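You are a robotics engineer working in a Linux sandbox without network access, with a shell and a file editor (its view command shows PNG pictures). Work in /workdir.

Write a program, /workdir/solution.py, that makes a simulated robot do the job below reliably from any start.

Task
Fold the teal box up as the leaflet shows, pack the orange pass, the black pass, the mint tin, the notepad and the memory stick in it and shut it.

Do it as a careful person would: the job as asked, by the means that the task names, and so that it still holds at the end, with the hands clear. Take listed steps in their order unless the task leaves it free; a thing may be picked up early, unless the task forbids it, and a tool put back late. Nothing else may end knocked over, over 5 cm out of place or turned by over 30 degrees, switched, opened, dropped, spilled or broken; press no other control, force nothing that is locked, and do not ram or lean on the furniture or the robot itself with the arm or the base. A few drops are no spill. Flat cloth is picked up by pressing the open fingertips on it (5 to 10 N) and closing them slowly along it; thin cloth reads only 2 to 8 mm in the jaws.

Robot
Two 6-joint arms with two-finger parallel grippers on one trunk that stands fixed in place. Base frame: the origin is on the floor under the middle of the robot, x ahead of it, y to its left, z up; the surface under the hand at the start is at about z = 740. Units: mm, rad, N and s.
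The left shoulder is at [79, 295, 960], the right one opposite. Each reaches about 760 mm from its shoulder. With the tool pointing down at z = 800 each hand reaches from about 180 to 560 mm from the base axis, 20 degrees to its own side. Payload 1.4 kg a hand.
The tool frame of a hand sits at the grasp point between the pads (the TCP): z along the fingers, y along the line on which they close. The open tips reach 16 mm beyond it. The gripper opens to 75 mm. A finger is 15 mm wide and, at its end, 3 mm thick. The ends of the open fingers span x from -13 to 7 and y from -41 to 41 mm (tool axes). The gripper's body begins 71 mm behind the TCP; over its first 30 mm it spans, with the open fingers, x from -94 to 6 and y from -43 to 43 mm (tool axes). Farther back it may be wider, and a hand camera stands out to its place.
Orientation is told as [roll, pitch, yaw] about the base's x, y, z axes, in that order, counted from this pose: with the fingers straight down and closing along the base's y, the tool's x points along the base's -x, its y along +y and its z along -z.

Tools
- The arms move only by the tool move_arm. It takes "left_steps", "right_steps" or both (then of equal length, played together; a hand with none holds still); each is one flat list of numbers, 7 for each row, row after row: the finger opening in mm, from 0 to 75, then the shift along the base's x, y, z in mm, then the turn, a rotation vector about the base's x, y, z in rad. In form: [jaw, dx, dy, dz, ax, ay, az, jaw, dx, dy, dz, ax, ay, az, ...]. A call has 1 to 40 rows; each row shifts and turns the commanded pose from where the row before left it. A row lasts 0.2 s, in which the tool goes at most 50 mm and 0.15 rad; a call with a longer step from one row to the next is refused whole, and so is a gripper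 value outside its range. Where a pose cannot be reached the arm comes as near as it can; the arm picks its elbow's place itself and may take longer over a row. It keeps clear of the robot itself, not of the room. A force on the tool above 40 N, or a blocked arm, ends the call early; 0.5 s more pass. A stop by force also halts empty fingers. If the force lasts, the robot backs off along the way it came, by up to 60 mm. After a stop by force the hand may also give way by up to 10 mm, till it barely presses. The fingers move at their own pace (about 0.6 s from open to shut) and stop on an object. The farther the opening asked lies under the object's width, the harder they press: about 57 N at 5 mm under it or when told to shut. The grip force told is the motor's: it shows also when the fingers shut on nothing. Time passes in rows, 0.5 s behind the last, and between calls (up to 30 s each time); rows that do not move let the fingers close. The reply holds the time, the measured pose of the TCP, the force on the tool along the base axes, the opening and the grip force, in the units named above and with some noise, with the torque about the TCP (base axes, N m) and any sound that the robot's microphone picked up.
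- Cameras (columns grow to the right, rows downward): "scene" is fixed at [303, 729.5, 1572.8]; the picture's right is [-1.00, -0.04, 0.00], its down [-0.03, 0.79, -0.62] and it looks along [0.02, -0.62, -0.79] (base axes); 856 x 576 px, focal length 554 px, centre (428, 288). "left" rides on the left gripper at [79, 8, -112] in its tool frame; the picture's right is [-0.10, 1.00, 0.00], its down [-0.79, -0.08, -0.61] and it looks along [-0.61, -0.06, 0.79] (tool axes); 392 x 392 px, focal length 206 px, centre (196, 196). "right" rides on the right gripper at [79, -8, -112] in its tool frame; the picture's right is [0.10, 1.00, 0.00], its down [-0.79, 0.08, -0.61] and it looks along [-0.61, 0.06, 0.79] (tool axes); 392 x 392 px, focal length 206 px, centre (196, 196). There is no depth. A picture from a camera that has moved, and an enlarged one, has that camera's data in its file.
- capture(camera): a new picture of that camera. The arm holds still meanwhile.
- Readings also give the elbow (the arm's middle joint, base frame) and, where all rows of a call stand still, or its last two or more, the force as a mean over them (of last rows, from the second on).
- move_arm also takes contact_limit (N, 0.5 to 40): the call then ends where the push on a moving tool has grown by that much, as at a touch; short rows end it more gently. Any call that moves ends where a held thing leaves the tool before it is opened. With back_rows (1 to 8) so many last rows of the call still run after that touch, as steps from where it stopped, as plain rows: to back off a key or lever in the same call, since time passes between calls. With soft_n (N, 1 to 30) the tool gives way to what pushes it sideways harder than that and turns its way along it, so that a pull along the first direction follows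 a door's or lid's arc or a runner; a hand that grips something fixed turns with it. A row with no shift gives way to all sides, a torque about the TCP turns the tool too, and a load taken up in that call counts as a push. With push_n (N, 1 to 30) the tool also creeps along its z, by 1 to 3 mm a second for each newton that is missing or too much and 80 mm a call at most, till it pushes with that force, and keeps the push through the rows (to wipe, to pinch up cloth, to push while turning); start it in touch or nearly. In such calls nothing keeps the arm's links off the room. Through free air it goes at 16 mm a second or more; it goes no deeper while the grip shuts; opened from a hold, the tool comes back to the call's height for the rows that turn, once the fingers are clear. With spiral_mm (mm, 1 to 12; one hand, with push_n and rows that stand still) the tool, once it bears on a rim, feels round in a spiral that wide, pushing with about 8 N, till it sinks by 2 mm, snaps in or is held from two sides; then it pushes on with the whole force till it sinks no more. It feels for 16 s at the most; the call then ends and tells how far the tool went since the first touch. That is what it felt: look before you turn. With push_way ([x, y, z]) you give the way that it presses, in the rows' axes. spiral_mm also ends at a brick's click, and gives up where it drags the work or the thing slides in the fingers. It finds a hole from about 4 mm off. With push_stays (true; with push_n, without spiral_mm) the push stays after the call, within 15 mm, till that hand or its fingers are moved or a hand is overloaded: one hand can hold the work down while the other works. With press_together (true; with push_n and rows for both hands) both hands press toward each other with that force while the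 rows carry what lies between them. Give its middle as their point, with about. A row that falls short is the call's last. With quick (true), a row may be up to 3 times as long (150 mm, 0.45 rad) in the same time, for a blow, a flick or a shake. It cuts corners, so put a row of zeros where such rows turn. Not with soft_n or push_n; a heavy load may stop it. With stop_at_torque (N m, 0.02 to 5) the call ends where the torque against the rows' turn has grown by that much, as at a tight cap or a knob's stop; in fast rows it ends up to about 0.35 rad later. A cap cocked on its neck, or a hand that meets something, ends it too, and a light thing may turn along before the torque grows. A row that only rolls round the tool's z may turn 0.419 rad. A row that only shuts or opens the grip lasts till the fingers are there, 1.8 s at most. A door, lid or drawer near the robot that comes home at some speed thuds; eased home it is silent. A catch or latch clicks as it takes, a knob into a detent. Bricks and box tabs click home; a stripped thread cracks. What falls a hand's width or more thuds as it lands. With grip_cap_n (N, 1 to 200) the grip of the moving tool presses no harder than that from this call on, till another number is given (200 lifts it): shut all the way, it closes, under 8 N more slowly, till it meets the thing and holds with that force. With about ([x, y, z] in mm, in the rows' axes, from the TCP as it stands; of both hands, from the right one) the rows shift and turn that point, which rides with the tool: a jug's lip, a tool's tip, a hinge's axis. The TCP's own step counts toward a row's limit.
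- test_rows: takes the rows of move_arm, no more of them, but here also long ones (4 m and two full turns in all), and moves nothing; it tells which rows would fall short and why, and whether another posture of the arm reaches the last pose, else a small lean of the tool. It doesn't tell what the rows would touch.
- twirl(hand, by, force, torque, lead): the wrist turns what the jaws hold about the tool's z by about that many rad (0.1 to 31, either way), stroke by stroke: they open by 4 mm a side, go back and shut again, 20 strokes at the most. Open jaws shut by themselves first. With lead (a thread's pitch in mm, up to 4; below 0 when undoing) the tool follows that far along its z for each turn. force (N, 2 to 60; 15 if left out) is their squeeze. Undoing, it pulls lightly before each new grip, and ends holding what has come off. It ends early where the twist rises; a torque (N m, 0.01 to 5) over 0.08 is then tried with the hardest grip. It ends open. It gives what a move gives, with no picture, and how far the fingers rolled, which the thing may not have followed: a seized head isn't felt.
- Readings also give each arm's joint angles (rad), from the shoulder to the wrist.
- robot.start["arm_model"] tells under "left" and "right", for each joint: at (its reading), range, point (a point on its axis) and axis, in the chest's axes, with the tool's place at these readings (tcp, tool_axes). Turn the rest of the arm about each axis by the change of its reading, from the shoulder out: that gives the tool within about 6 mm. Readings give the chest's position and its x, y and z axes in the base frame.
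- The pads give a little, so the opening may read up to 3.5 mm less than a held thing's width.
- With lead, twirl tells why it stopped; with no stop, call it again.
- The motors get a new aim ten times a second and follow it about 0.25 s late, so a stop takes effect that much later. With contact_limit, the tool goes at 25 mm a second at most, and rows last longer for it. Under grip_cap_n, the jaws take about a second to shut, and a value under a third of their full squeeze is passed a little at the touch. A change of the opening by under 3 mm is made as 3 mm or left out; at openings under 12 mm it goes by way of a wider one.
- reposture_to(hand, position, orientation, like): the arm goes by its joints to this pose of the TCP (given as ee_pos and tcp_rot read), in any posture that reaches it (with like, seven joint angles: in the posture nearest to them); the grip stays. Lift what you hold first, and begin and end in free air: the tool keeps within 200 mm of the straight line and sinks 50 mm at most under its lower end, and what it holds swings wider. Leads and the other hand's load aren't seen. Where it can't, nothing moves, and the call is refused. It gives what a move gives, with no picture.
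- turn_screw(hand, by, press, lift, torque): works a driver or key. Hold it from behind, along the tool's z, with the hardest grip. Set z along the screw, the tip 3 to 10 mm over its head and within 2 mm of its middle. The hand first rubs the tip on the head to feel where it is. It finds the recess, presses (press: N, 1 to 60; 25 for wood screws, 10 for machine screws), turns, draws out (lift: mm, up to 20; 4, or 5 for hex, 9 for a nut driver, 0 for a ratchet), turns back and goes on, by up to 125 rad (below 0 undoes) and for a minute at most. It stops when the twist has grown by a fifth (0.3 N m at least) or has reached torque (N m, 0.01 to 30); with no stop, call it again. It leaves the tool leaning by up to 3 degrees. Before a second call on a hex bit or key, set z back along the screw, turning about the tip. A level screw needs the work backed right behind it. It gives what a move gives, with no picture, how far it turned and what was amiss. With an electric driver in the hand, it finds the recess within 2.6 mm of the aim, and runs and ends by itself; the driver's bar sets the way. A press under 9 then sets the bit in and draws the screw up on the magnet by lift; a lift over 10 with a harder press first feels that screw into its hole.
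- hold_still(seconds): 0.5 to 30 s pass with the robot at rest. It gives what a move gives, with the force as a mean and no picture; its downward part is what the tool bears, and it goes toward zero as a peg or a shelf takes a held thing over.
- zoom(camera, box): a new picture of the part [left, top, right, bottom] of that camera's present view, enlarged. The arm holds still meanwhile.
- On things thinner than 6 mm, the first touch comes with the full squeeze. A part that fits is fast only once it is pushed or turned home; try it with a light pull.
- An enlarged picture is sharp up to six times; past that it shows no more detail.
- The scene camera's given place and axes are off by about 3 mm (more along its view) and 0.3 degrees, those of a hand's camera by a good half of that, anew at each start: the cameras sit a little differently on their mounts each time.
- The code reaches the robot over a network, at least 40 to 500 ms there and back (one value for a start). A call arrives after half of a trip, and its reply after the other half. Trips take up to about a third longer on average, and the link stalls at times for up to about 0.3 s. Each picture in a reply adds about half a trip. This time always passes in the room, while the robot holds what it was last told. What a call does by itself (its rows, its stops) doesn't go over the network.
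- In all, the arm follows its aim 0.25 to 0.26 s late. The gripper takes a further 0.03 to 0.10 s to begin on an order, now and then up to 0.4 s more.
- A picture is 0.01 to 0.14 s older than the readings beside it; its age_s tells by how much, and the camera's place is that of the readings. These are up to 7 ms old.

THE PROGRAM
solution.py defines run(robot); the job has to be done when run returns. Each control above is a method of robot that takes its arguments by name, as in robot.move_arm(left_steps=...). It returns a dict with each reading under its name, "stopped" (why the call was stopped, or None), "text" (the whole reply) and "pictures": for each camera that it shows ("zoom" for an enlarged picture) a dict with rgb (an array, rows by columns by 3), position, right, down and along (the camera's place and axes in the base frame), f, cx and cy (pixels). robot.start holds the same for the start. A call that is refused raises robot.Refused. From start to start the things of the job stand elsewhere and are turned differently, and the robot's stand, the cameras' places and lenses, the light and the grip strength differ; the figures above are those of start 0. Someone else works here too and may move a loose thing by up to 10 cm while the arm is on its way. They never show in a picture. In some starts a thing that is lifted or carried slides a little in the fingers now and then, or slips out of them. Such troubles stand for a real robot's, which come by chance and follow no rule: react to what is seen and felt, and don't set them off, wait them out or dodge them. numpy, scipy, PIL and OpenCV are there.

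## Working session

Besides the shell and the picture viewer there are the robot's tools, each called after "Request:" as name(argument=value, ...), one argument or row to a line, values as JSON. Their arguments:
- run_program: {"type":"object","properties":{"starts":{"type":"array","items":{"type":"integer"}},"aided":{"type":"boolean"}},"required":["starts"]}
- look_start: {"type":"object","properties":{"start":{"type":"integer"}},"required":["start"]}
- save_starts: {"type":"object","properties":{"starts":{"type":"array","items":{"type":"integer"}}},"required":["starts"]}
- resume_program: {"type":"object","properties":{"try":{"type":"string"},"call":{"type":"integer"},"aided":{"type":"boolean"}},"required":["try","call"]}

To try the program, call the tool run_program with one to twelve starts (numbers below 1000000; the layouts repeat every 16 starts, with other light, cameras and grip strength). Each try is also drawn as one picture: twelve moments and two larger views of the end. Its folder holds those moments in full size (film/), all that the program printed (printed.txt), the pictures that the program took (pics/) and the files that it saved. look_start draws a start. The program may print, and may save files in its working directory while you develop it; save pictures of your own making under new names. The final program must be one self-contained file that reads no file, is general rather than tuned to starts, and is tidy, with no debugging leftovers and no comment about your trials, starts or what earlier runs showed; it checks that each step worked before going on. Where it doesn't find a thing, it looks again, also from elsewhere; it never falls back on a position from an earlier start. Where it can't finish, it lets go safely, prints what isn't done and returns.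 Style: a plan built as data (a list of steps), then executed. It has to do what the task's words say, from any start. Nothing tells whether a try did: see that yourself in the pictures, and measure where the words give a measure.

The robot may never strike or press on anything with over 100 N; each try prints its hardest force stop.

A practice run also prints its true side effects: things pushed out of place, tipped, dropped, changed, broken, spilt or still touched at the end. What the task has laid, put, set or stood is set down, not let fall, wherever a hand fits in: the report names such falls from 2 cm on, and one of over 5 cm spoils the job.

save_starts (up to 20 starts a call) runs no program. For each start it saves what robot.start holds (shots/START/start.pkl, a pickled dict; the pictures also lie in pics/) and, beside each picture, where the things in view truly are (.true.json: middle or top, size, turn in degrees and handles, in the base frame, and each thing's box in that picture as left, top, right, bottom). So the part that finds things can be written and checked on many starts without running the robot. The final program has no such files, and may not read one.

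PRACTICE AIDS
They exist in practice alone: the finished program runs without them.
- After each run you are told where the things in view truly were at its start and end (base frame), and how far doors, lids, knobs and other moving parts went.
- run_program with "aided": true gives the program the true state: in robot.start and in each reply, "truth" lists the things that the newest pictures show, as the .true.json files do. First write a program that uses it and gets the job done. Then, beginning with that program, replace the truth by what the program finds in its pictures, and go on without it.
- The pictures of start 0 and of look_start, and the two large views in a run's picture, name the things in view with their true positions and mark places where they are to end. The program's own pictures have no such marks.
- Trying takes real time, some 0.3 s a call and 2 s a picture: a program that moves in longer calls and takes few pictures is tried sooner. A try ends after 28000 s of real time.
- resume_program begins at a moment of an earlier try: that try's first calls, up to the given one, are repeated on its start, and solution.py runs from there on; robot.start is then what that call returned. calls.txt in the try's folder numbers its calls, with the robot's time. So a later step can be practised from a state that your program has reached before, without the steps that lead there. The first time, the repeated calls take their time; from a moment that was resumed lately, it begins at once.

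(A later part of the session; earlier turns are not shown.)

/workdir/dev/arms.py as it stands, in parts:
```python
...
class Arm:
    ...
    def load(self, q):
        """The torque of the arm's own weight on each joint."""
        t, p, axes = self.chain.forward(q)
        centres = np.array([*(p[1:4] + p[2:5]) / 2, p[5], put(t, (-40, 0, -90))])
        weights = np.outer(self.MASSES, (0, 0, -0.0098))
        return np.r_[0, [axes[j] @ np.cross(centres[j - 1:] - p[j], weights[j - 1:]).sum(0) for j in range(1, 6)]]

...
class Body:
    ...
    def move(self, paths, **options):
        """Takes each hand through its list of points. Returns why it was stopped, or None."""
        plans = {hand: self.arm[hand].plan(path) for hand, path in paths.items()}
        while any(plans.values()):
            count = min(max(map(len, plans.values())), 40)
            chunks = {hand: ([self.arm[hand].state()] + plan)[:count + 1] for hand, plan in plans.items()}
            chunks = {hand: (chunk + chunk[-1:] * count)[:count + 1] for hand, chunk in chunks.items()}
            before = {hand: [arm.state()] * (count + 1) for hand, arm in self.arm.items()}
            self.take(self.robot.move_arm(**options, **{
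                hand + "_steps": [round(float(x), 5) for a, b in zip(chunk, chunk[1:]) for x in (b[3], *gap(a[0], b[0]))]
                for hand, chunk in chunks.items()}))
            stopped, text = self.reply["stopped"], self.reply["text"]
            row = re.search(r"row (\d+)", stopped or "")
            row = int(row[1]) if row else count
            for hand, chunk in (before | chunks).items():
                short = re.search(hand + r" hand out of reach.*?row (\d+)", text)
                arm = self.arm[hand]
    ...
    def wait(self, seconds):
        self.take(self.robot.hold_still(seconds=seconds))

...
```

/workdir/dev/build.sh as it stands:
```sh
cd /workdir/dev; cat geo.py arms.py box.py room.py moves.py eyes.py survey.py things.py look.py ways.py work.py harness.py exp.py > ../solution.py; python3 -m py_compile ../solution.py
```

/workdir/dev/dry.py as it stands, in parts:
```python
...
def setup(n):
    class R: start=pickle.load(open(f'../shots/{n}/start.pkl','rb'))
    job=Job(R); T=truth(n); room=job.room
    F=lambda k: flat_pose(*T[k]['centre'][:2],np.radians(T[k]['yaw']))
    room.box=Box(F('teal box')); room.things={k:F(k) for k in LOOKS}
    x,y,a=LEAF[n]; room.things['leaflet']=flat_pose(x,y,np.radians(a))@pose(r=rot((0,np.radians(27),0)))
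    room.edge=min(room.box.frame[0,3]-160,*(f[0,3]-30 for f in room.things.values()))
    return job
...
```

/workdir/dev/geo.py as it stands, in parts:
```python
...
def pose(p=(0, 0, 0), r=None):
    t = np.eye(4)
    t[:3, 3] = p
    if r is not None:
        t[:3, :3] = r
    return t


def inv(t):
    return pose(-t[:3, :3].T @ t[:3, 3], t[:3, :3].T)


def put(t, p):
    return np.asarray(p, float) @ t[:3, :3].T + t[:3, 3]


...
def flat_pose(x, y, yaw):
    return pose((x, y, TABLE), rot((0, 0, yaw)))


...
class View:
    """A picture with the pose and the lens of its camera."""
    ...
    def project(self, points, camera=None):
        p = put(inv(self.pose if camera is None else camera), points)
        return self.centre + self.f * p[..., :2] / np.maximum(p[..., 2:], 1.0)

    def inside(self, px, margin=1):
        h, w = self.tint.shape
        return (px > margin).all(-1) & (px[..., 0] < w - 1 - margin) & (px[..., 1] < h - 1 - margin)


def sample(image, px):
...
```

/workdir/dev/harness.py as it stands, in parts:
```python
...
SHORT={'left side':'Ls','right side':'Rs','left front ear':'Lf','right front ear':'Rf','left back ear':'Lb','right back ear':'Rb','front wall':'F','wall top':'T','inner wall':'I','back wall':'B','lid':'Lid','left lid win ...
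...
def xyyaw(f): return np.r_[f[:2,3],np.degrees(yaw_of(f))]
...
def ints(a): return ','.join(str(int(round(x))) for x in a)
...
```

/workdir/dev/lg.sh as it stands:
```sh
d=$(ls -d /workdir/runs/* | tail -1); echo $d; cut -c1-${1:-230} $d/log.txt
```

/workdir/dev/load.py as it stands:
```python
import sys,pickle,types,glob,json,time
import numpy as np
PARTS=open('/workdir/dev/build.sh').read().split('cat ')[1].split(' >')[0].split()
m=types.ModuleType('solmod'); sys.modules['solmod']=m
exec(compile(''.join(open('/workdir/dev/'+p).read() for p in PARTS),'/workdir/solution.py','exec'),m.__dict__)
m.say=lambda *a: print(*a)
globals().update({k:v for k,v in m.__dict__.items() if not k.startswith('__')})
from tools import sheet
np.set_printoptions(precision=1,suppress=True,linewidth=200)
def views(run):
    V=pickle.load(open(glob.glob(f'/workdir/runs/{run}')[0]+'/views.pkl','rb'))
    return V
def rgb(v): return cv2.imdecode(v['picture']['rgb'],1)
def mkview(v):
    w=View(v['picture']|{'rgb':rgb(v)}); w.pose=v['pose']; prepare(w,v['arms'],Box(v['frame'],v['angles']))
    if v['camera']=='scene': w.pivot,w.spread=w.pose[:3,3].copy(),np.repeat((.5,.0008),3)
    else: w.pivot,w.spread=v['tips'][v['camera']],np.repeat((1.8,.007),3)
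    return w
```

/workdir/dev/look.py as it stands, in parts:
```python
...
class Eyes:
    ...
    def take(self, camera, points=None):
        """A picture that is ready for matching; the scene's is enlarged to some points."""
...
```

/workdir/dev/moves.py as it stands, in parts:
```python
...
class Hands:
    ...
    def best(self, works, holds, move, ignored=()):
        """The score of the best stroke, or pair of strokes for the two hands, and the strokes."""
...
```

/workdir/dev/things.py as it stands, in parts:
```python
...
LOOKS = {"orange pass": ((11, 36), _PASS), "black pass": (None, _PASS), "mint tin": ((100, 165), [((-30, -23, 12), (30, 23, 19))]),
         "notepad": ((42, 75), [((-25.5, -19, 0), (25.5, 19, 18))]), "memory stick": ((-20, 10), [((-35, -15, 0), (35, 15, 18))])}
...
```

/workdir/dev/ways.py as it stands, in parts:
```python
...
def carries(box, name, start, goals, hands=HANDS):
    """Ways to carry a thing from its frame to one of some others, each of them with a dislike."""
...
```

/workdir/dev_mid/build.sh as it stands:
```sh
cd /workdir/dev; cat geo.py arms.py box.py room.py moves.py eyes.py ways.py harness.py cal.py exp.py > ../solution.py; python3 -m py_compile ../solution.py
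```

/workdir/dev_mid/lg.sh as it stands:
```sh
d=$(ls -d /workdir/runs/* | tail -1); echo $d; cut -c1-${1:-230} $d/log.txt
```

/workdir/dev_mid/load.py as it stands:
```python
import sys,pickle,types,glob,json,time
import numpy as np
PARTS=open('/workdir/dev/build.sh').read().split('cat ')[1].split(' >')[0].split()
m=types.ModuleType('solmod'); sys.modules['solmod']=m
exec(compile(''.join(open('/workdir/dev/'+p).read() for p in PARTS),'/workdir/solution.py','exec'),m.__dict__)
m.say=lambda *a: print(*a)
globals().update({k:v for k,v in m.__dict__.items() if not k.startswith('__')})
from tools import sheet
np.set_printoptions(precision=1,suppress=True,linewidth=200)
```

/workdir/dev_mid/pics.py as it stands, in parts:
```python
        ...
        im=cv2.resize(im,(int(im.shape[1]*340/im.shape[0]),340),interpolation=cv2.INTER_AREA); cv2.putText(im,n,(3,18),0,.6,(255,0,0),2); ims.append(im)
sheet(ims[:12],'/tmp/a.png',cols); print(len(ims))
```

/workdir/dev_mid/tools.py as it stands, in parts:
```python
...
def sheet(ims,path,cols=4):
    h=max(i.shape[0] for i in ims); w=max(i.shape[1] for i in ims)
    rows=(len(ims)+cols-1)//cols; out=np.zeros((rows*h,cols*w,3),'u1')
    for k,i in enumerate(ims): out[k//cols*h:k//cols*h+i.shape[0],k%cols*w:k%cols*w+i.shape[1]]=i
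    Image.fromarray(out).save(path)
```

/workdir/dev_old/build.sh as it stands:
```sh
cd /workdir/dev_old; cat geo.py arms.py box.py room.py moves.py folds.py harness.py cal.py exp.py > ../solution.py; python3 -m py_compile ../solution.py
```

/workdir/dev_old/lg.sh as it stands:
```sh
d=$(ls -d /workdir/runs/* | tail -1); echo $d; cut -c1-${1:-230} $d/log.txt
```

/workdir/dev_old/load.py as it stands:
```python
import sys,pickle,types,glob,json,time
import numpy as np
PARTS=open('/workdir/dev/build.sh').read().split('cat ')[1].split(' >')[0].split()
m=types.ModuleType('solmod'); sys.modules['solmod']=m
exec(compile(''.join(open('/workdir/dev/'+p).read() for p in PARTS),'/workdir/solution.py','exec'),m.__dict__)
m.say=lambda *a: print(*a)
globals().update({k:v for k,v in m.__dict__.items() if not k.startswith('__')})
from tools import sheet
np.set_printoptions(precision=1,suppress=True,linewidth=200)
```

Request:
resume_program(
  try="074_start0",
  call=327,
  aided=true,
)

```text
start 0: the program ran to its end; ended at 1437 s after 359 calls; force stops 0; side effects: none; picture: runs/075_start0/film.png
truly, at the start (base frame, mm): teal box middle [365.0, -128.0, 741.0], turned -2.0 degrees; orange pass middle [271.0, -389.0, 748.0], turned -129.0 degrees; teal box inside top [365.0, -126.0, 743.0], turned -2.0 degrees; black pass middle [449.0, -418.0, 748.0], turned 164.0 degrees; mint tin middle [298.0, 353.0, 749.0], turned -4.0 degrees; notepad middle [403.0, 476.0, 749.0], turned -64.0 degrees; memory stick middle [384.0, 349.0, 749.0], turned 103.0 degrees; teal box lid flap middle [379.0, 212.0, 741.0], turned to 0.0 degrees (shut 90.0, open 0.0); teal box lid middle [374.0, 104.0, 741.0], turned to 0.0 degrees (shut 90.0, open 0.0);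 teal box right lid wing middle [497.0, 102.0, 741.0], turned to 0.0 degrees (shut 90.0, open 0.0); teal box left lid wing middle [252.0, 112.0, 741.0], turned to 0.0 degrees (shut 90.0, open 0.0); teal box left side middle [232.0, -122.0, 741.0], turned to 0.0 degrees (shut 90.0, open 0.0); teal box left back ear middle [237.0, -5.0, 741.0], turned to 0.0 degrees (shut 90.0, open 0.0); teal box back wall middle [370.0, -9.0, 741.0], turned to -0.0 degrees (shut 90.0, open 0.0); teal box left front ear middle [227.0, -239.0, 741.0], turned to -0.0 degrees (shut 90.0, open 0.0); teal box right back ear middle [502.0, -16.0, 741.0], turned to 0.0 degrees (shut 90.0, open 0.0)
truly, at the end (base frame, mm): teal box middle [350.0, -316.0, 741.0], turned 13.0 degrees; orange pass middle [292.0, -344.0, 751.0], turned -168.0 degrees; teal box inside top [350.0, -315.0, 743.0], turned 13.0 degrees; black pass middle [410.0, -312.0, 751.0], turned -163.0 degrees; mint tin middle [300.0, -269.0, 752.0], turned -161.0 degrees; notepad middle [368.0, -250.0, 752.0], turned -177.0 degrees; memory stick middle [346.0, -316.0, 752.0], turned 106.0 degrees; teal box wall top middle [371.0, -402.0, 795.0], turned to 78.8 degrees (shut 90.0, open 0.0); teal box inner wall middle [370.0, -399.0, 770.0], turned to 100.3 degrees (shut 90.0, open 0.0); teal box front wall middle [372.0, -406.0, 768.0], turned to 89.6 degrees (shut 90.0, open 0.0); teal box lid middle [327.0, -217.0, 867.0], turned to 52.9 degrees (shut 90.0, open 0.0); teal box lid flap middle [337.0, -259.0, 941.0], turned to 99.0 degrees (shut 90.0, open 0.0); teal box left side middle [246.0, -341.0, 768.0], turned to 88.7 degrees (shut 90.0, open 0.0); teal box right front ear middle [447.0, -384.0, 769.0], turned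 to 89.6 degrees (shut 90.0, open 0.0); teal box left lid wing middle [232.0, -261.0, 865.0], turned to 89.5 degrees (shut 90.0, open 0.0); teal box right side middle [455.0, -291.0, 768.0], turned to 88.8 degrees (shut 90.0, open 0.0)
truly, parts that move: teal box lid flap turns from 90 (shut) to 0 (open) degrees: 0 at the start, 0 to 164.9 on the way, 99 at the end; teal box lid turns from 90 (shut) to 0 (open) degrees: 0 at the start, -1.7 to 86.6 on the way, 52.9 at the end; teal box right lid wing turns from 90 (shut) to 0 (open) degrees: 0 at the start, 0 to 160 on the way, 93.6 at the end; teal box left lid wing turns from 90 (shut) to 0 (open) degrees: 0 at the start, 0 to 159.7 on the way, 89.5 at the end; teal box left side turns from 90 (shut) to 0 (open) degrees: 0 at the start, 0 to 160.3 on the way, 88.7 at the end; teal box left back ear turns from 90 (shut) to 0 (open) degrees: 0 at the start, -76.2 to 156.3 on the way, 95.7 at the end; teal box back wall turns from 90 (shut) to 0 (open) degrees: -0 at the start, -0.1 to 81 on the way, 58.8 at the end; teal box left front ear turns from 90 (shut) to 0 (open) degrees: -0 at the start, -76.3 to 140.9 on the way, 89.6 at the end
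EXC
```

```bash
sh /workdir/dev/lg.sh 180
```

```text
/workdir/runs/075_start0
[327] STEP 9 RaiseFront front wall t 684 cpu 1
[327]  settle [0.85] r(90, 0, -25, 115) l(25, 55, 45, 34, 315) 
[332]  see lrs 293/401 347,-128,7 e-1,2,0 l0,2,-1 r1,-5,0
[337]   front 89.6 13.7 11.5 short 0.1 2.5
[342]  see lrs 267/319 350,-131,7 e0,1,0 l-1,-1,0 r-1,0,1 F43~1(44) T46~2(45)
[342] STEP 10 RollIn front wall t 714 cpu 3
[342]  settle [0.48] r(90,) l(25, 55, 45, 34, 315) [ 335. -120.    0.]
[342]  slide 1.0 l(0, 200, 0, 0, 0) r(0, -45, 0, 0, 0)
[353]  see lrs 278/313 344,-121,4 e0,1,0 l1,1,-1 r0,-1,0
[353]  settle [0.56] r(90,) l(25, 55, 45, 34, 315) 
[358]  see lrs 365/455 344,-122,4 e0,0,0 l0,1,-1 r0,-1,1
[361]   roll 29.5 90.4 59.0 93.1 [ 0.  2. -3.]
[362]   pinch 8.6 90.3 64.4 115.5 [-0.  2. -5.]
[365] LEFT 2 4
[369]   seat 18 9.0 90.3 63.8 116.0 
[370]   seat 24 9.4 89.9 76.9 103.4 
[371]   seat 28 9.4 89.9 80.1 100.3 heard: click, click
[377]  see lrs 224/279 346,-125,4 e0,0,0 l0,1,-1 r0,0,-1 F94~2(90) T180~35(179)
[380]  see lrsr 329/378 347,-124,4 e0,0,0 l-1,0,0 r0,1,-1 r0,0,0 F90~1(90) T153~25(179)!
[383]  see lrsrl 385/486 346,-125,4 e0,0,0 l0,0,0 r0,1,-1 r0,0,0 l-1,0,-1 F93~1(90) T148~25(179)! Rf83~2(90)
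[383] STEP 11 Fold right lid wing t 788 cpu 10
[383]  settle [1.0] l(-90, 0, 0) 
[386]  see ls 181/204 347,-124,4 e0,1,0 l1,-1,0 Rf83~3(90)
[388]   lift 53 52.2 46.1 G 7.6
[392]  see ls 173/205 348,-123,4 e1,2,0 l0,-1,0 Rw15~2(14) Rf83~3(90)
[392]  settle [1.0] l(-90, 0, 0) 
[398]   lift 57 60.1 54.4 45.4 40.3 32.8 G 0.0
[402]  see ls 167/200 350,-124,4 e1,1,0 l0,0,0 Rw43~1(43) Rf83~3(90)
[402]  settle [1.0] l(-90, 0, 0) 
[406]   lift 46 40.0 17.6 11.5 G 5.4
[410]  see ls 171/202 349,-124,3 e0,0,0 l0,0,0 Rw61~1(62) Rf83~3(90)
[410]  settle [1.0] l(-90, 0, 0) 
[413]   bend 16.6 160.0 G 0.0
[417]  see ls 174/194 348,-125,3 e0,-1,0 l2,2,1 Rw94~1(96) Rf83~3(90)
[417] STEP 12 Fold left lid wing t 868 cpu 14
[417]  settle [-1.0] [ 395. -120.    0.]
[417]  slide 1.0 l(0, 200, 0, 0, 0) r(-55, 10, 0, 0, 0)
[429]  see lrs 312/360 394,-119,2 e1,0,0 l2,1,-2 r-1,0,0 T148~4(179)!
[429]  settle [1.0] l(90, 0, 0) 
[433]  see ls 235/272 392,-119,1 e-1,0,0 l-1,-1,0
[435]   lift 53 50.8 45.4 G 7.0
[439]  see ls 246/267 390,-119,2 e-1,0,0 l-1,0,0 Lw14~2(13)
[439]  settle [0.86] l(90, 0, 20) 
[445]   lift 57 52.6 49.7 40.3 37.4 31.3 G 0.1
[449]  see ls 251/280 389,-120,2 e0,-1,0 l-1,0,0 Lw41~1(42)
[449]  settle [0.73] l(90, 0, 20) 
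[453]   lift 47 43.6 17.6 11.5 G 0.0
[457]  see ls 230/263 388,-120,2 e0,-1,0 l-1,0,0 Lw58~1(58)
[457]  settle [0.59] l(90, 0, 20) 
[460]   bend 13.7 159.7 G 3.3
[464]  see ls 257/301 389,-120,2 e0,-2,0 l-2,2,1 Lw94~1(95)
[464] STEP 13 Fold lid flap t 974 cpu 20
[464]  settle [1.0] l(-90, 0, 20) 
[467]  see ls 156/199 388,-118,2 e-1,0,0 l0,-1,-1
[469]   lift 53 54.7 48.6 G 6.7
[473]  see ls 166/205 388,-114,2 e0,0,0 l0,0,1 Fl14~2(13)
[473]  settle [1.0] l(-90, 0, 20) 
[479]   lift 57 56.5 52.6 42.8 18.4 11.9 G 0.1
[483]  see ls 134/165 392,-115,2 e3,-3,0 l4,-3,2 Fl58~1(60)
[483]  settle [1.0] l(-90, 0, 20) 
[486]   bend 14.0 164.9 G 0.2
[490]  see ls 162/190 389,-114,1 e1,-1,0 l3,0,0 Fl97~1(99)
[490] STEP 14 RaiseBack back wall t 1038 cpu 23
[490]  settle [0.88, 1.0, 0.92, 0.88, 0.41, 0.84, 1.0] l('left lid wing', 12) r(60, -35, 45, 18, 45) [355. -60.   0.]
[490]  slide 1.0 l(-60, 275, 0, 0, 0) r(-55, 10, 0, 0, 0)
[502]  see lrs 293/383 366,-68,0 e3,-3,0 l2,0,1 r-1,-1,-2 T147~4(179)!
[502]  settle [0.96, 1.0, 0.92, 1.0, 0.88, 0.92, 1.0] l('left lid wing', 24) r(60, -35, 90, 18, 90) 
[507]  see lrs 251/336 364,-66,0 e1,-1,0 l-3,0,2 r-1,-2,1 Rf79~2(90)! T147~4(179)!
[516]  see lrs 302/347 364,-66,0 e0,-1,0 l-1,2,2 r-1,-2,0 B11~1 Rf83~1(90) T147~4(179)!
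[516] STEP 15 Pack orange pass t 1088 cpu 28
[518]   spot ora r 0.92 272,-394,-130 e1,1 z748
[518]  carry orange pass 1.0 right 21 lean 0.0 [ 305.  -90. -180.]
[521]   spot ora r 0.92 273,-394,-129 e2,1 z748
[523]   grip 20.2 [-1. -1. -2.]
[529]   spot ora r 0.85 304,-94,180 e1,0 z751
[529] STEP 16 Pack black pass t 1120 cpu 29
[531]   spot bla r 0.89 421,-443,160 e2,2 z748
[531]  carry black pass 0.92 right 21 lean 12.0 [ 423.  -89. -180.]
[533]   spot bla r 0.89 453,-401,160 e0,1 z748
[533] TROUBLE the black pass has moved
[541]  see rs 128/165 361,-65,0 e-2,0,0 r0,0,0 Rf80~2(90)! T147~4(179)!
[543]   spot bla r 0.91 455,-402,160 e3,0 z748
[545]   spot bla r 0.92 455,-403,160 e2,0 z748
[545]  carry black pass 0.92 right 21 lean 12.0 [ 420.  -88. -180.]
[548]   spot bla r 0.92 453,-402,160 e0,0 z748
[550]   grip 20.5 [ 1. -1. -2.]
[556]   spot bla r 0.84 422,-93,-178 e1,1 z751
[556] STEP 17 Pack mint tin t 1160 cpu 30
[558]   spot min l 0.93 299,347,-6 e0,0 z749
[558]  carry mint tin 1.0 left 61 lean 0.0 [ 323.  -11. -180.]
[561]   spot min l 0.92 299,349,-6 e0,2 z749
[563]   grip 60.8 [1. 1. 1.]
[569]   spot min l 0.95 324,-9,180 e1,0 z752
[569] STEP 18 Pack notepad t 1192 cpu 31
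[571]   spot not l 0.92 404,470,-63 e0,0 z749
[571]  carry notepad 0.85 left 51 lean 0.0 [ 399.  -10. -180.]
[573]   spot not l 0.93 404,472,-63 e0,2 z749
[575]   grip 50.8 [ 2. -0.  2.]
[581]   spot not l 0.93 397,-13,180 e0,-1 z752
[581] STEP 19 Pack memory stick t 1221 cpu 32
[583]   spot mem l 0.91 386,343,-78 e1,0 z749
[583]  carry memory stick 0.92 left 30 lean 12.0 [361. -77. -90.]
[585]   spot mem l 0.93 385,340,-78 e0,-3 z749
[587]   grip 29.5 [ 2. -1.  1.]
[593]   spot mem l 0.92 359,-76,-90 e1,-4 z752
[593] STEP 20 Shut lid t 1254 cpu 33
[593]  settle [1.0] l(-90, 32, 0, 0) r(90, 0, 0) 
[598]  see lrs 298/428 364,-66,0 e0,-1,0 l0,1,0 r-1,-2,1 Lf84~1(90) Rf79~1(90)! T147~4(179)!
[602]   swing [363.0, -60.0] t0 Lid60 Lw90 Rw95 Fl98 T79 [ 0. -0. -1.]
[604]   71 [363.0, -60.0] t0 Lid73 Lw90 Rw95 Fl98 T79 [ 0. -1.  1.]
[606]   tuck [363.0, -60.0] t0 Lid79 Lw90 Rw95 Fl114 T79 [ 0. -2. -1.] [ 2. -1.  1.]
[607]   tuck [363.0, -60.0] t0 Lid83 Lw90 Rw95 Fl113 T79 [ 0. -2. -1.] [ 2. -0.  2.]
[609]   86 [363.0, -60.0] t0 Lid84 Lw90 Rw95 Fl98 T79 [ 0. -1. -7.]
[615]  see lrs 157/243 365,-71,0 e0,0,0 l0,-2,1 r0,0,-1 B154~0 B88~2 Lid65~2(68) Lf83~2(90) Rf80~2(90)! Fl91~3(98) T147~4(179)!
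[615]  settle [1.0] l(-90, 32, 0, 0) r(90, 0, 0) 
[620]   swing [364.0, -64.0] t0 Lid67 Lw90 Rw94 Fl98 T79 [ 2. -1.  3.]
[622]   71 [364.0, -64.0] t0 Lid77 Lw90 Rw94 Fl98 T79 [ 2. -1.  3.]
[624]   tuck [364.0, -63.0] t0 Lid81 Lw90 Rw94 Fl103 T79 [ 2. -2.  1.] [ 2. -3.  0.]
[625]   tuck [364.0, -63.0] t0 Lid85 Lw90 Rw94 Fl104 T79 [ 2. -2.  1.] [ 3. -3. -0.]
[627]   86 [364.0, -63.0] t0 Lid87 Lw90 Rw94 Fl98 T79 [ 2. -2. -5.]
[633]  see lrs 153/243 366,-74,0 e0,0,0 l0,-1,1 r0,0,-1 B154~0 B86~2 Lid68~2(68) Lf83~2(90) Rf81~1(90)! Fl91~3(98) T147~4(179)!
[633]  settle [1.0] l(-90, 32, 0, 0) r(90, 0, 0) 
[638]  see lrs 170/352 367,-72,0 e1,-1,0 l-1,-5,-1 r0,1,0 Lf84~2(90) Rf83~1(90) Lid67~3(58)! Fl91~3(98) T147~4(179)!
[638] route -0.46
[641]  see lrsr 252/465 367,-72,0 e1,7,3 l-1,-5,-1 r0,1,0 r-1,1,1 Rf83~1(90) Lid67~3(52)! Fl91~3(98) T147~4(179)!
[646]  see lrs 122/287 345,-113,-1 e1,5,0 l-1,-8,1 r0,4,1 B91~2(64)! Lid67~3(58)! Fl91~3(98) T147~4(179)!
[649]  see lrsr 192/470 344,-114,-1 e0,-10,0 l0,-9,2 r0,3,1 r0,3,2 Rf80~1(90)! B98~1(64)! Lid74~1(47)! Fl91~3(99) T147~4(179)!
[652]  see lrsrl 191/608 344,-114,-1 e15,34,-11 l0,-9,2 r0,3,1 r0,3,2 l0,0,0 Rf80~1(90)! B98~1(63)! Lid74~1(59)! Fl91~3(99) T147~4(179)!
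[655]  see lrsrlr 151/702 343,-116,-1 e14,35,-11 l-1,-10,2 r0,2,1 r0,3,0 l0,1,0 r1,0,-1 Rf82~1(90) B98~1(37)! Lid65~2(46)! Fl91~3(104)! T147~4(179)!
[658]  see lrsrlrl 109/779 317,-119,-2 e-1,51,-20 l0,0,0 r0,-2,0 r-6,2,-3 l5,3,-1 r2,0,1 l0,0,0 Rs77~2(89)! Rf82~1(90) B96~1(63)! Lid66~2(59) Fl91~3(99) T147~4(179)!
[658]  settle [-1.0] 
[658] TROUBLE the arms have no room
[666]  see ls 144/199 316,-183,15 e0,0,0 l0,-2,2 B120~1(120) B65~1(61) Lid56~2(59) Rs83~1(89) Fl91~3(99)
[666]  settle [0.82] l(-90, 32, 0, 0) r(90, 18, 0) 
[666] route 0.07
[671]  see lrs 274/366 316,-183,15 e0,-1,0 l-1,-1,2 r1,-1,1 Rf83~1(90) T147~4(179)!
[671]  settle [0.82] l(-90, 32, 0, 0) r(90, 18, 0) 
[675]   swing [337.0, -257.0] t0 Lid58 Rw94 Fl99 T79 [ -5.  10. -19.]
[677]   71 [343.0, -283.0] t0 B66 Lid58 Lw90 Rw94 Fl99 T79 [ -6.  10. -21.]
[679]   tuck [347.0, -298.0] t0 B58 Lid62 Lw90 Rw94 Fl116 T79 [ -6.  10. -26.] [ 3. -2.  2.]
[680]   tuck [348.0, -304.0] t0 B58 Lid62 Lw90 Rw94 Fl114 [ -6.  11. -30.] [ 4. -3.  1.]
[682]   86 [350.0, -316.0] t0 B59 Lid62 Rw94 Fl99 T79 [ -7.  10. -22.]
[686]  see lrs 285/433 352,-323,13 e0,-1,0 l-1,0,2 r-1,0,2 B105~1 B55~1 Lid50~1(53) Ls82~1(89) Rf82~1(90) T148~4(179)!
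  File "solution.py", line 2105, in run
    main(robot)
    ~~~~^^^^^^^
  File "solution.py", line 2153, in main
    execute(job,plan)
    ~~~~~~~^^^^^^^^^^
  File "solution.py", line 2042, in execute
    raise Trouble(f"the {step.name} doesn't stay as it should")
solmod.Trouble: the lid doesn't stay as it should
[686] END cpu 46 clock None
```

```bash
cd /workdir/dev && cat > t.py <<'E'
from load import *
for run,lo,hi in (('075_start0',598,616),('070_start0',0,999)):
  for n,name,kw,r in pickle.load(open(f'../runs/{run}/calls.pkl','rb')):
    if lo<=n<=hi and r.get('truth') and name in('move_arm','hold_still'):
        T={t['name']:t for t in r['truth']}; b=T.get('teal box')
        if not b: continue
        f=inv(flat_pose(*b['centre'][:2],np.radians(b['yaw'])))
        print(n,b['centre'],*[f"{SHORT[k]}{T['teal box '+k]['now']} {put(f,T['teal box '+k]['pivot'])[1:]}" for k in('back wall','lid','lid flap') if 'teal box '+k in T],*[f"{SHORT[k]}{T['teal box '+k]['now']}" for k in('left lid wing','right lid wing','left back ear','right back ear','left side','right side') if 'teal box '+k in T],r['left_contact_force'])
E
python t.py | cut -c1-200; ls ../runs/075_start0/pics | tail -50 | tr '\n' ' '
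```

```text
599 [363.0, -60.0, 741.0] Lid-1.7 [144.  14.] Fl98.5 [313.  49.] Ls88.8 Rs88.8 [2.1, 1.7, -0.7]
600 [363.0, -60.0, 741.0] Lid-1.7 [144.  14.] Fl98.5 [313.  49.] Lw90.2 Ls88.8 [1.3, 0.5, -0.2]
601 [363.0, -60.0, 742.0] Lid27.9 [91. 55.] Fl98.5 [  9. 207.] Lw90.2 Rw95.3 [-3.5, 4.4, -0.6]
602 [363.0, -60.0, 741.0] Lid59.5 [91. 54.] Fl98.5 [-58. 141.] Lw90.2 Rw95.3 [-2.4, 2.9, 0.8]
603 [363.0, -60.0, 741.0] Lid59.7 [91. 54.] Fl98.5 [-59. 140.] Lw90.2 Rw95.3 [-1.0, 2.1, 0.0]
604 [363.0, -60.0, 741.0] Lid72.9 [91. 54.] Fl98.5 [-74. 104.] Lw90.2 Rw95.3 [-5.1, 4.2, 1.6]
605 [363.0, -60.0, 741.0] Lid73.7 [92. 55.] Fl114.4 [-74. 104.] Lw90.2 Rw95.3 [-1.7, 0.9, 1.0]
606 [363.0, -60.0, 741.0] Lid79.1 [93. 54.] Fl113.7 [-76.  90.] Lw90.2 Rw95.3 [-2.3, 1.6, 2.9]
607 [363.0, -60.0, 741.0] Lid82.7 [93. 54.] Fl112.9 [-79.  79.] Lw90.2 Rw95.3 [1.0, 1.2, 3.0]
608 [363.0, -60.0, 741.0] Lid82.7 [93. 54.] Fl98.4 [-79.  79.] Lw90.2 Rw95.3 [0.0, 1.7, 2.5]
609 [363.0, -60.0, 741.0] Lid84.0 [91. 54.] Fl98.4 [-81.  71.] Lw90.1 Rw95.3 [0.0, 2.2, 5.2]
610 [364.0, -64.0, 741.0] Lid84.2 [91. 54.] Fl98.4 [-81.  70.] Lw90.1 Rw95.3 [0.1, 3.8, 17.2]
611 [364.0, -64.0, 741.0] Lid84.2 [91. 54.] Fl98.4 [-81.  70.] Lw90.3 Rw95.3 [-0.5, 2.6, 15.6]
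612 [364.0, -64.0, 741.0] Lid67.8 [96. 54.] Fl98.4 [-58. 133.] Lw90.4 Rw95.3 [-0.7, 0.3, -1.3]
616 [364.0, -64.0, 741.0] B80.8 [91.  1.] Lid57.5 [100.  54.] Fl98.4 [-30. 169.] Lw90.4 Rw95.3 [5.0, -2.3, -0.3]
432 [383.0, -97.0, 741.0] B90.5 [92.  1.] Lid56.8 [91. 55.] Fl86.3 [-54. 148.] Lw87.1 Rw86.9 Ls88.8 [-8.5, 6.3, 1.3]
434 [383.0, -97.0, 741.0] B90.5 [91.  2.] Lid56.8 [91. 55.] Fl86.3 [-55. 148.] Lw87.1 Rw86.9 Rs88.8 [-1.8, 2.4, 1.7]
436 [383.0, -97.0, 741.0] Lid69.2 [91. 55.] Fl86.3 [-71. 115.] Lw87.3 Rw87.3 Ls88.8 Rs88.8 [-1.3, 1.1, 3.1]
438 [383.0, -97.0, 741.0] Lid69.3 [91. 55.] Fl108.8 [-71. 114.] Lw87.3 Rw87.3 Ls88.8 Rs88.8 [-1.2, 2.6, 1.0]
440 [383.0, -92.0, 741.0] Lid76.1 [91. 55.] Fl101.6 [-77.  95.] Lw87.5 Rw87.5 Ls88.8 Rs88.8 [-4.5, 4.3, 0.9]
442 [383.0, -90.0, 741.0] Lid80.7 [91. 55.] Fl96.8 [-80.  81.] Lw87.6 Rw87.6 Ls88.8 Rs88.8 [-1.3, 2.2, 1.8]
444 [383.0, -90.0, 741.0] Lid80.7 [91. 54.] Fl96.1 [-80.  81.] Lw87.6 Rw87.6 Ls88.8 Rs88.9 [-1.4, 1.3, 2.0]
446 [382.0, -90.0, 741.0] Lid85.8 [91. 55.] Fl93.7 [-82.1  66. ] Lw87.8 Rw87.8 Ls89.0 Rs89.0 [4.3, -2.9, 1.1]
448 [382.0, -90.0, 741.0] Lid89.8 [91. 55.] Fl90.5 [-82.1  54. ] Lw87.9 Rw87.9 Ls89.2 Rs89.2 [0.7, 0.8, 2.3]
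450 [382.0, -90.0, 741.0] Lid91.8 [91. 55.] Fl88.7 [-82.1  48. ] Lw88.1 Rw88.0 Ls89.5 Rs89.5 [-3.9, 2.9, 4.6]
452 [382.0, -90.0, 741.0] Lid91.8 [91. 55.] Fl88.7 [-82.1  48. ] Lw88.1 Rw88.0 Ls89.5 Rs89.5 [3.3, -1.7, 10.8]
454 [382.0, -90.0, 741.0] Lid91.7 [91. 54.] Fl88.7 [-82.1  48. ] Lw88.1 Rw88.0 Ls89.5 Rs89.5 [2.6, 0.1, 16.9]
456 [382.0, -90.0, 741.0] Lid91.7 [91. 54.] Fl88.6 [-82.1  48. ] Lw88.1 Rw88.0 Ls89.5 Rs89.5 [0.4, 0.3, 17.0]
457 [382.0, -90.0, 742.0] Lid91.7 [91. 55.] Fl88.6 [-82.1  48. ] Lw88.1 Rw88.1 Ls89.5 Rs89.5 [-5.3, 3.4, -0.3]
459 [382.0, -90.0, 742.0] Lid91.7 [91. 55.] Fl88.6 [-82.1  48. ] Lw88.1 Rw88.1 Ls89.5 Rs89.5 [6.3, -4.1, -1.9]
461 [382.0, -90.0, 742.0] Lid91.7 [91. 55.] Fl88.6 [-82.1  48. ] Lw88.1 Rw88.1 Ls89.5 Rs89.5 [-5.7, 4.7, -0.3]
463 [382.0, -90.0, 742.0] Lid91.7 [91. 55.] Fl88.6 [-82.1  48. ] Lw88.1 Rw88.1 Ls89.5 Rs89.5 [3.3, -2.5, -0.4]
465 [382.0, -90.0, 742.0] Lid91.7 [91. 55.] Fl88.6 [-82.1  48. ] Lw88.1 Rw88.1 Ls89.5 Rs89.5 [1.2, -1.0, -1.1]
671_left.json 671_left.png 672_right.json 672_right.png 673_zoom.json 673_zoom.png 690_left.json 690_left.png 691_right.json 691_right.png 692_zoom.json 692_zoom.png 695_left.json 695_left.png 696_right.json 696_right.png 697_zoom.json 697_zoom.png 700_right.json 700_right.png 703_left.json 703_left.png 704_right.json 704_right.png 705_zoom.json 705_zoom.png 708_right.json 708_right.png 711_left.json 711_left.png 715_right.json 715_right.png 718_left.json 718_left.png 725_left.json 725_left.png 726_zoom.json 726_zoom.png 729_left.json 729_left.png 730_right.json 730_right.png 731_zoom.json 731_zoom.png 744_left.json 744_left.png 745_right.json 745_right.png 746_zoom.json 746_zoom.png 
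```

```bash
cd /workdir/dev && cat > t.py <<'E'
from load import *
V=views('075_start0')
ims=[]
for v in V:
    if v['n'] in (556,593,596,597,613,614,615):
        T={t['name']:t for t in v['truth']}; b=T.get('teal box')
        if b:
            f=inv(flat_pose(*b['centre'][:2],np.radians(b['yaw'])))
            print(v['n'],[(k[:3],put(f,T[k]['centre']),T[k]['yaw']-b['yaw'],T[k]['size']) for k in ('orange pass','black pass') if k in T])
        if v['n'] in (556,593,614,615): ims.append(cv2.resize(rgb(v),(520,520) if v['camera']!='scene' else (772,520))[:,-520-(126 if v['camera']=='scene' else 0):][:,:520])
sheet(ims,'/tmp/a.png',2)
E
python t.py | cut -c1-250
```

```text
556 [('ora', array([-60., -29.,  11.]), -180.0, [68.0, 94.0, 17.0]), ('bla', array([ 58., -28.,  11.]), -178.0, [68.0, 94.0, 17.0])]
593 [('ora', array([-66., -30.,  11.]), -178.0, [68.0, 94.0, 17.0]), ('bla', array([ 57., -28.,  11.]), -178.0, [68.0, 94.0, 17.0])]
596 [('ora', array([-66., -30.,  11.]), -178.0, [68.0, 94.0, 17.0]), ('bla', array([ 57., -28.,  11.]), -178.0, [68.0, 94.0, 17.0])]
597 [('ora', array([-66., -30.,  11.]), -178.0, [68.0, 94.0, 17.0]), ('bla', array([ 57., -28.,  11.]), -178.0, [68.0, 94.0, 17.0])]
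613 [('ora', array([-66., -30.,  11.]), -179.0, [68.0, 94.0, 17.0]), ('bla', array([ 57., -28.,  11.]), -179.0, [68.0, 94.0, 17.0])]
614 [('ora', array([-66., -30.,  11.]), -179.0, [68.0, 94.0, 17.0]), ('bla', array([ 57., -28.,  11.]), -179.0, [68.0, 94.0, 17.0])]
615 [('ora', array([-66., -30.,  11.]), -179.0, [68.0, 94.0, 17.0]), ('bla', array([ 57., -28.,  11.]), -179.0, [68.0, 94.0, 17.0])]
```

View /tmp/a.png

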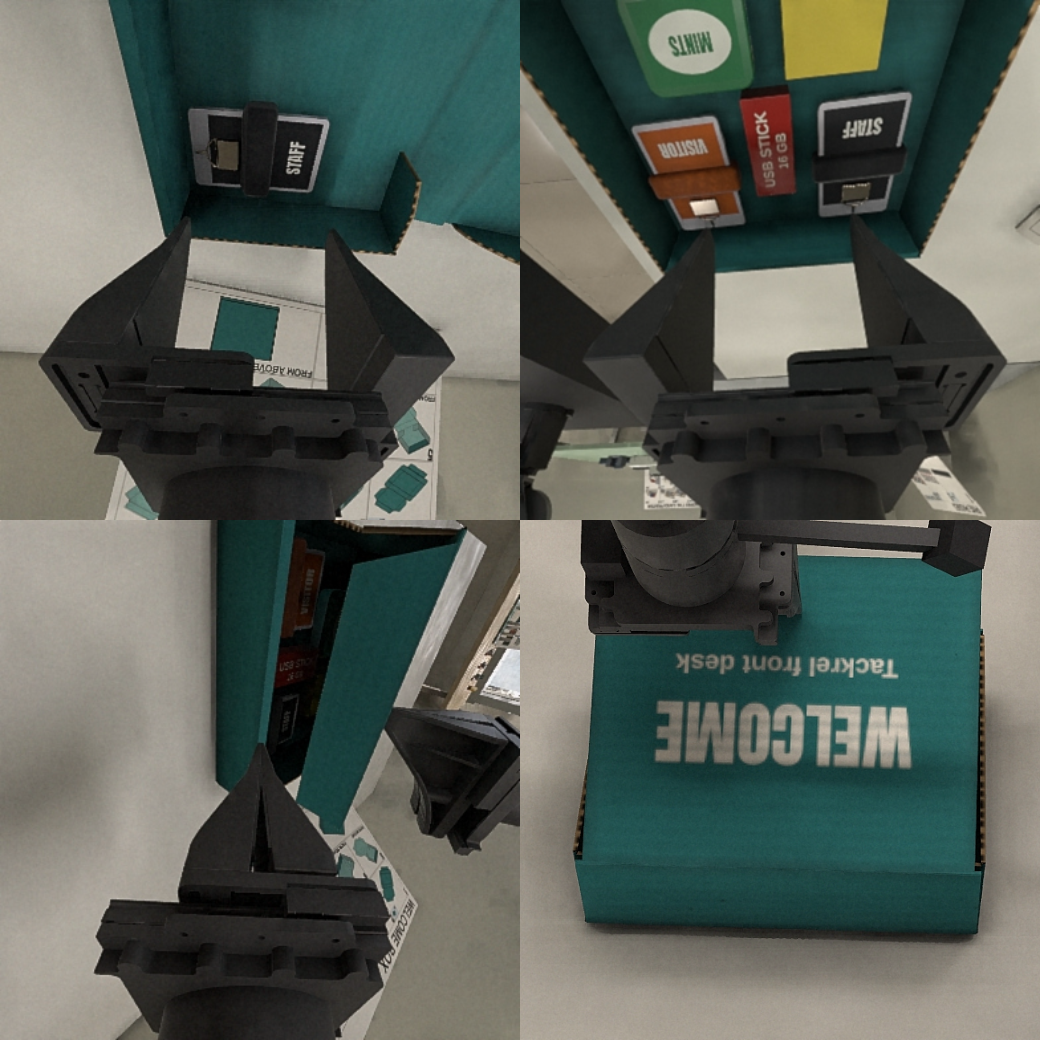

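```bash
cd /workdir/dev; cat > t.py <<'E'
from dry import *
for n in range(16):
    job=setup(n); room=job.room; o=[]
    for k in LOOKS:
        f=room.things[k]; d=np.hypot(f[0,3]-60,abs(f[1,3])-300)
        if d>500 or d<230:
            s,st=job.hands.best(carries(room.box,k,f,[(f,0)]),None,np.eye(4))
            o.append(f"{k[:3]}{ints(xyyaw(f))} d{d:.0f} s{s*100:.0f}"+(f" lean{np.degrees(np.arccos(-st[0].take[0].pose[2,2])):.0f}" if st else ''))
    print(n,ints(xyyaw(room.box.frame)),'edge',round(room.edge),'|',' | '.join(o))
E
python t.py
```

```text
0 365,-128,-2 edge 205 | ora271,-389,-129 d229 s100 lean0
1 402,-4,-7 edge 242 | mem639,374,-112 d584 s52 lean38
2 419,-103,-3 edge 259 | bla567,-400,39 d517 s84 lean24 | mem613,414,155 d565 s76 lean36
3 374,-178,15 edge 214 | bla593,-508,126 d572 s76 lean36 | min272,257,60 d216 s100 lean0 | mem613,230,9 d557 s76 lean36
4 522,-85,32 edge 362 | bla631,-383,0 d577 s76 lean36 | not651,494,-43 d622 s48 lean48
5 357,-60,4 edge 197 | ora246,-398,159 d210 s84 lean24
6 509,59,13 edge 349 | bla682,-235,-95 d625 s56 lean36 | min541,587,-12 d560 s76 lean36 | mem704,374,113 d648 s-100
7 475,-81,-1 edge 276 | mem650,455,15 d610 s76 lean36
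8 386,-141,-8 edge 226 | bla596,-453,81 d557 s56 lean36 | min267,304,138 d207 s92 lean12 | mem617,251,-170 d559 s76 lean36
9 445,-4,-12 edge 285 | 
10 425,141,143 edge 265 | bla616,-221,-101 d562 s64 lean24
11 326,-21,3 edge 166 | ora248,-390,-22 d208 s84 lean24
12 425,-112,-9 edge 241 | 
13 382,-137,31 edge 222 | bla572,-341,129 d514 s84 lean24
14 454,42,-10 edge 294 | bla705,-250,34 d647 s44 lean49 | not545,578,167 d559 s76 lean36
15 404,-71,-7 edge 244 | 
```

```bash
cd /workdir/dev && cat > t.py <<'E'
from dry import *
ims=[]
for n in range(16):
    st=pickle.load(open(f'../shots/{n}/start.pkl','rb')); 
    X,Y=np.meshgrid(np.arange(900,100,-4.),np.arange(800,-800,-4.),indexing='ij'); P=np.stack([X,Y,0*X+740],-1)
    im=np.zeros(X.shape+(3,),np.uint8)
    for c in ('right','left','scene'):
        v=View(st['pictures'][c]); px=v.project(P); ok=v.inside(px)&((px[...,1]<215)|(c=='scene'))
        im[ok]=np.clip(sample(v.rgb,px),0,255)[ok]
    for y in (440,-440): im[::4,(800-y)//4]=(255,0,0)
    for x in (270,560): im[(900-x)//4,::4]=(255,0,0)
    cv2.putText(im,str(n),(3,14),0,.5,(255,255,0)); ims.append(im)
sheet(ims,'/tmp/a.png',4)
E
python t.py
```

```text
(no output)
```

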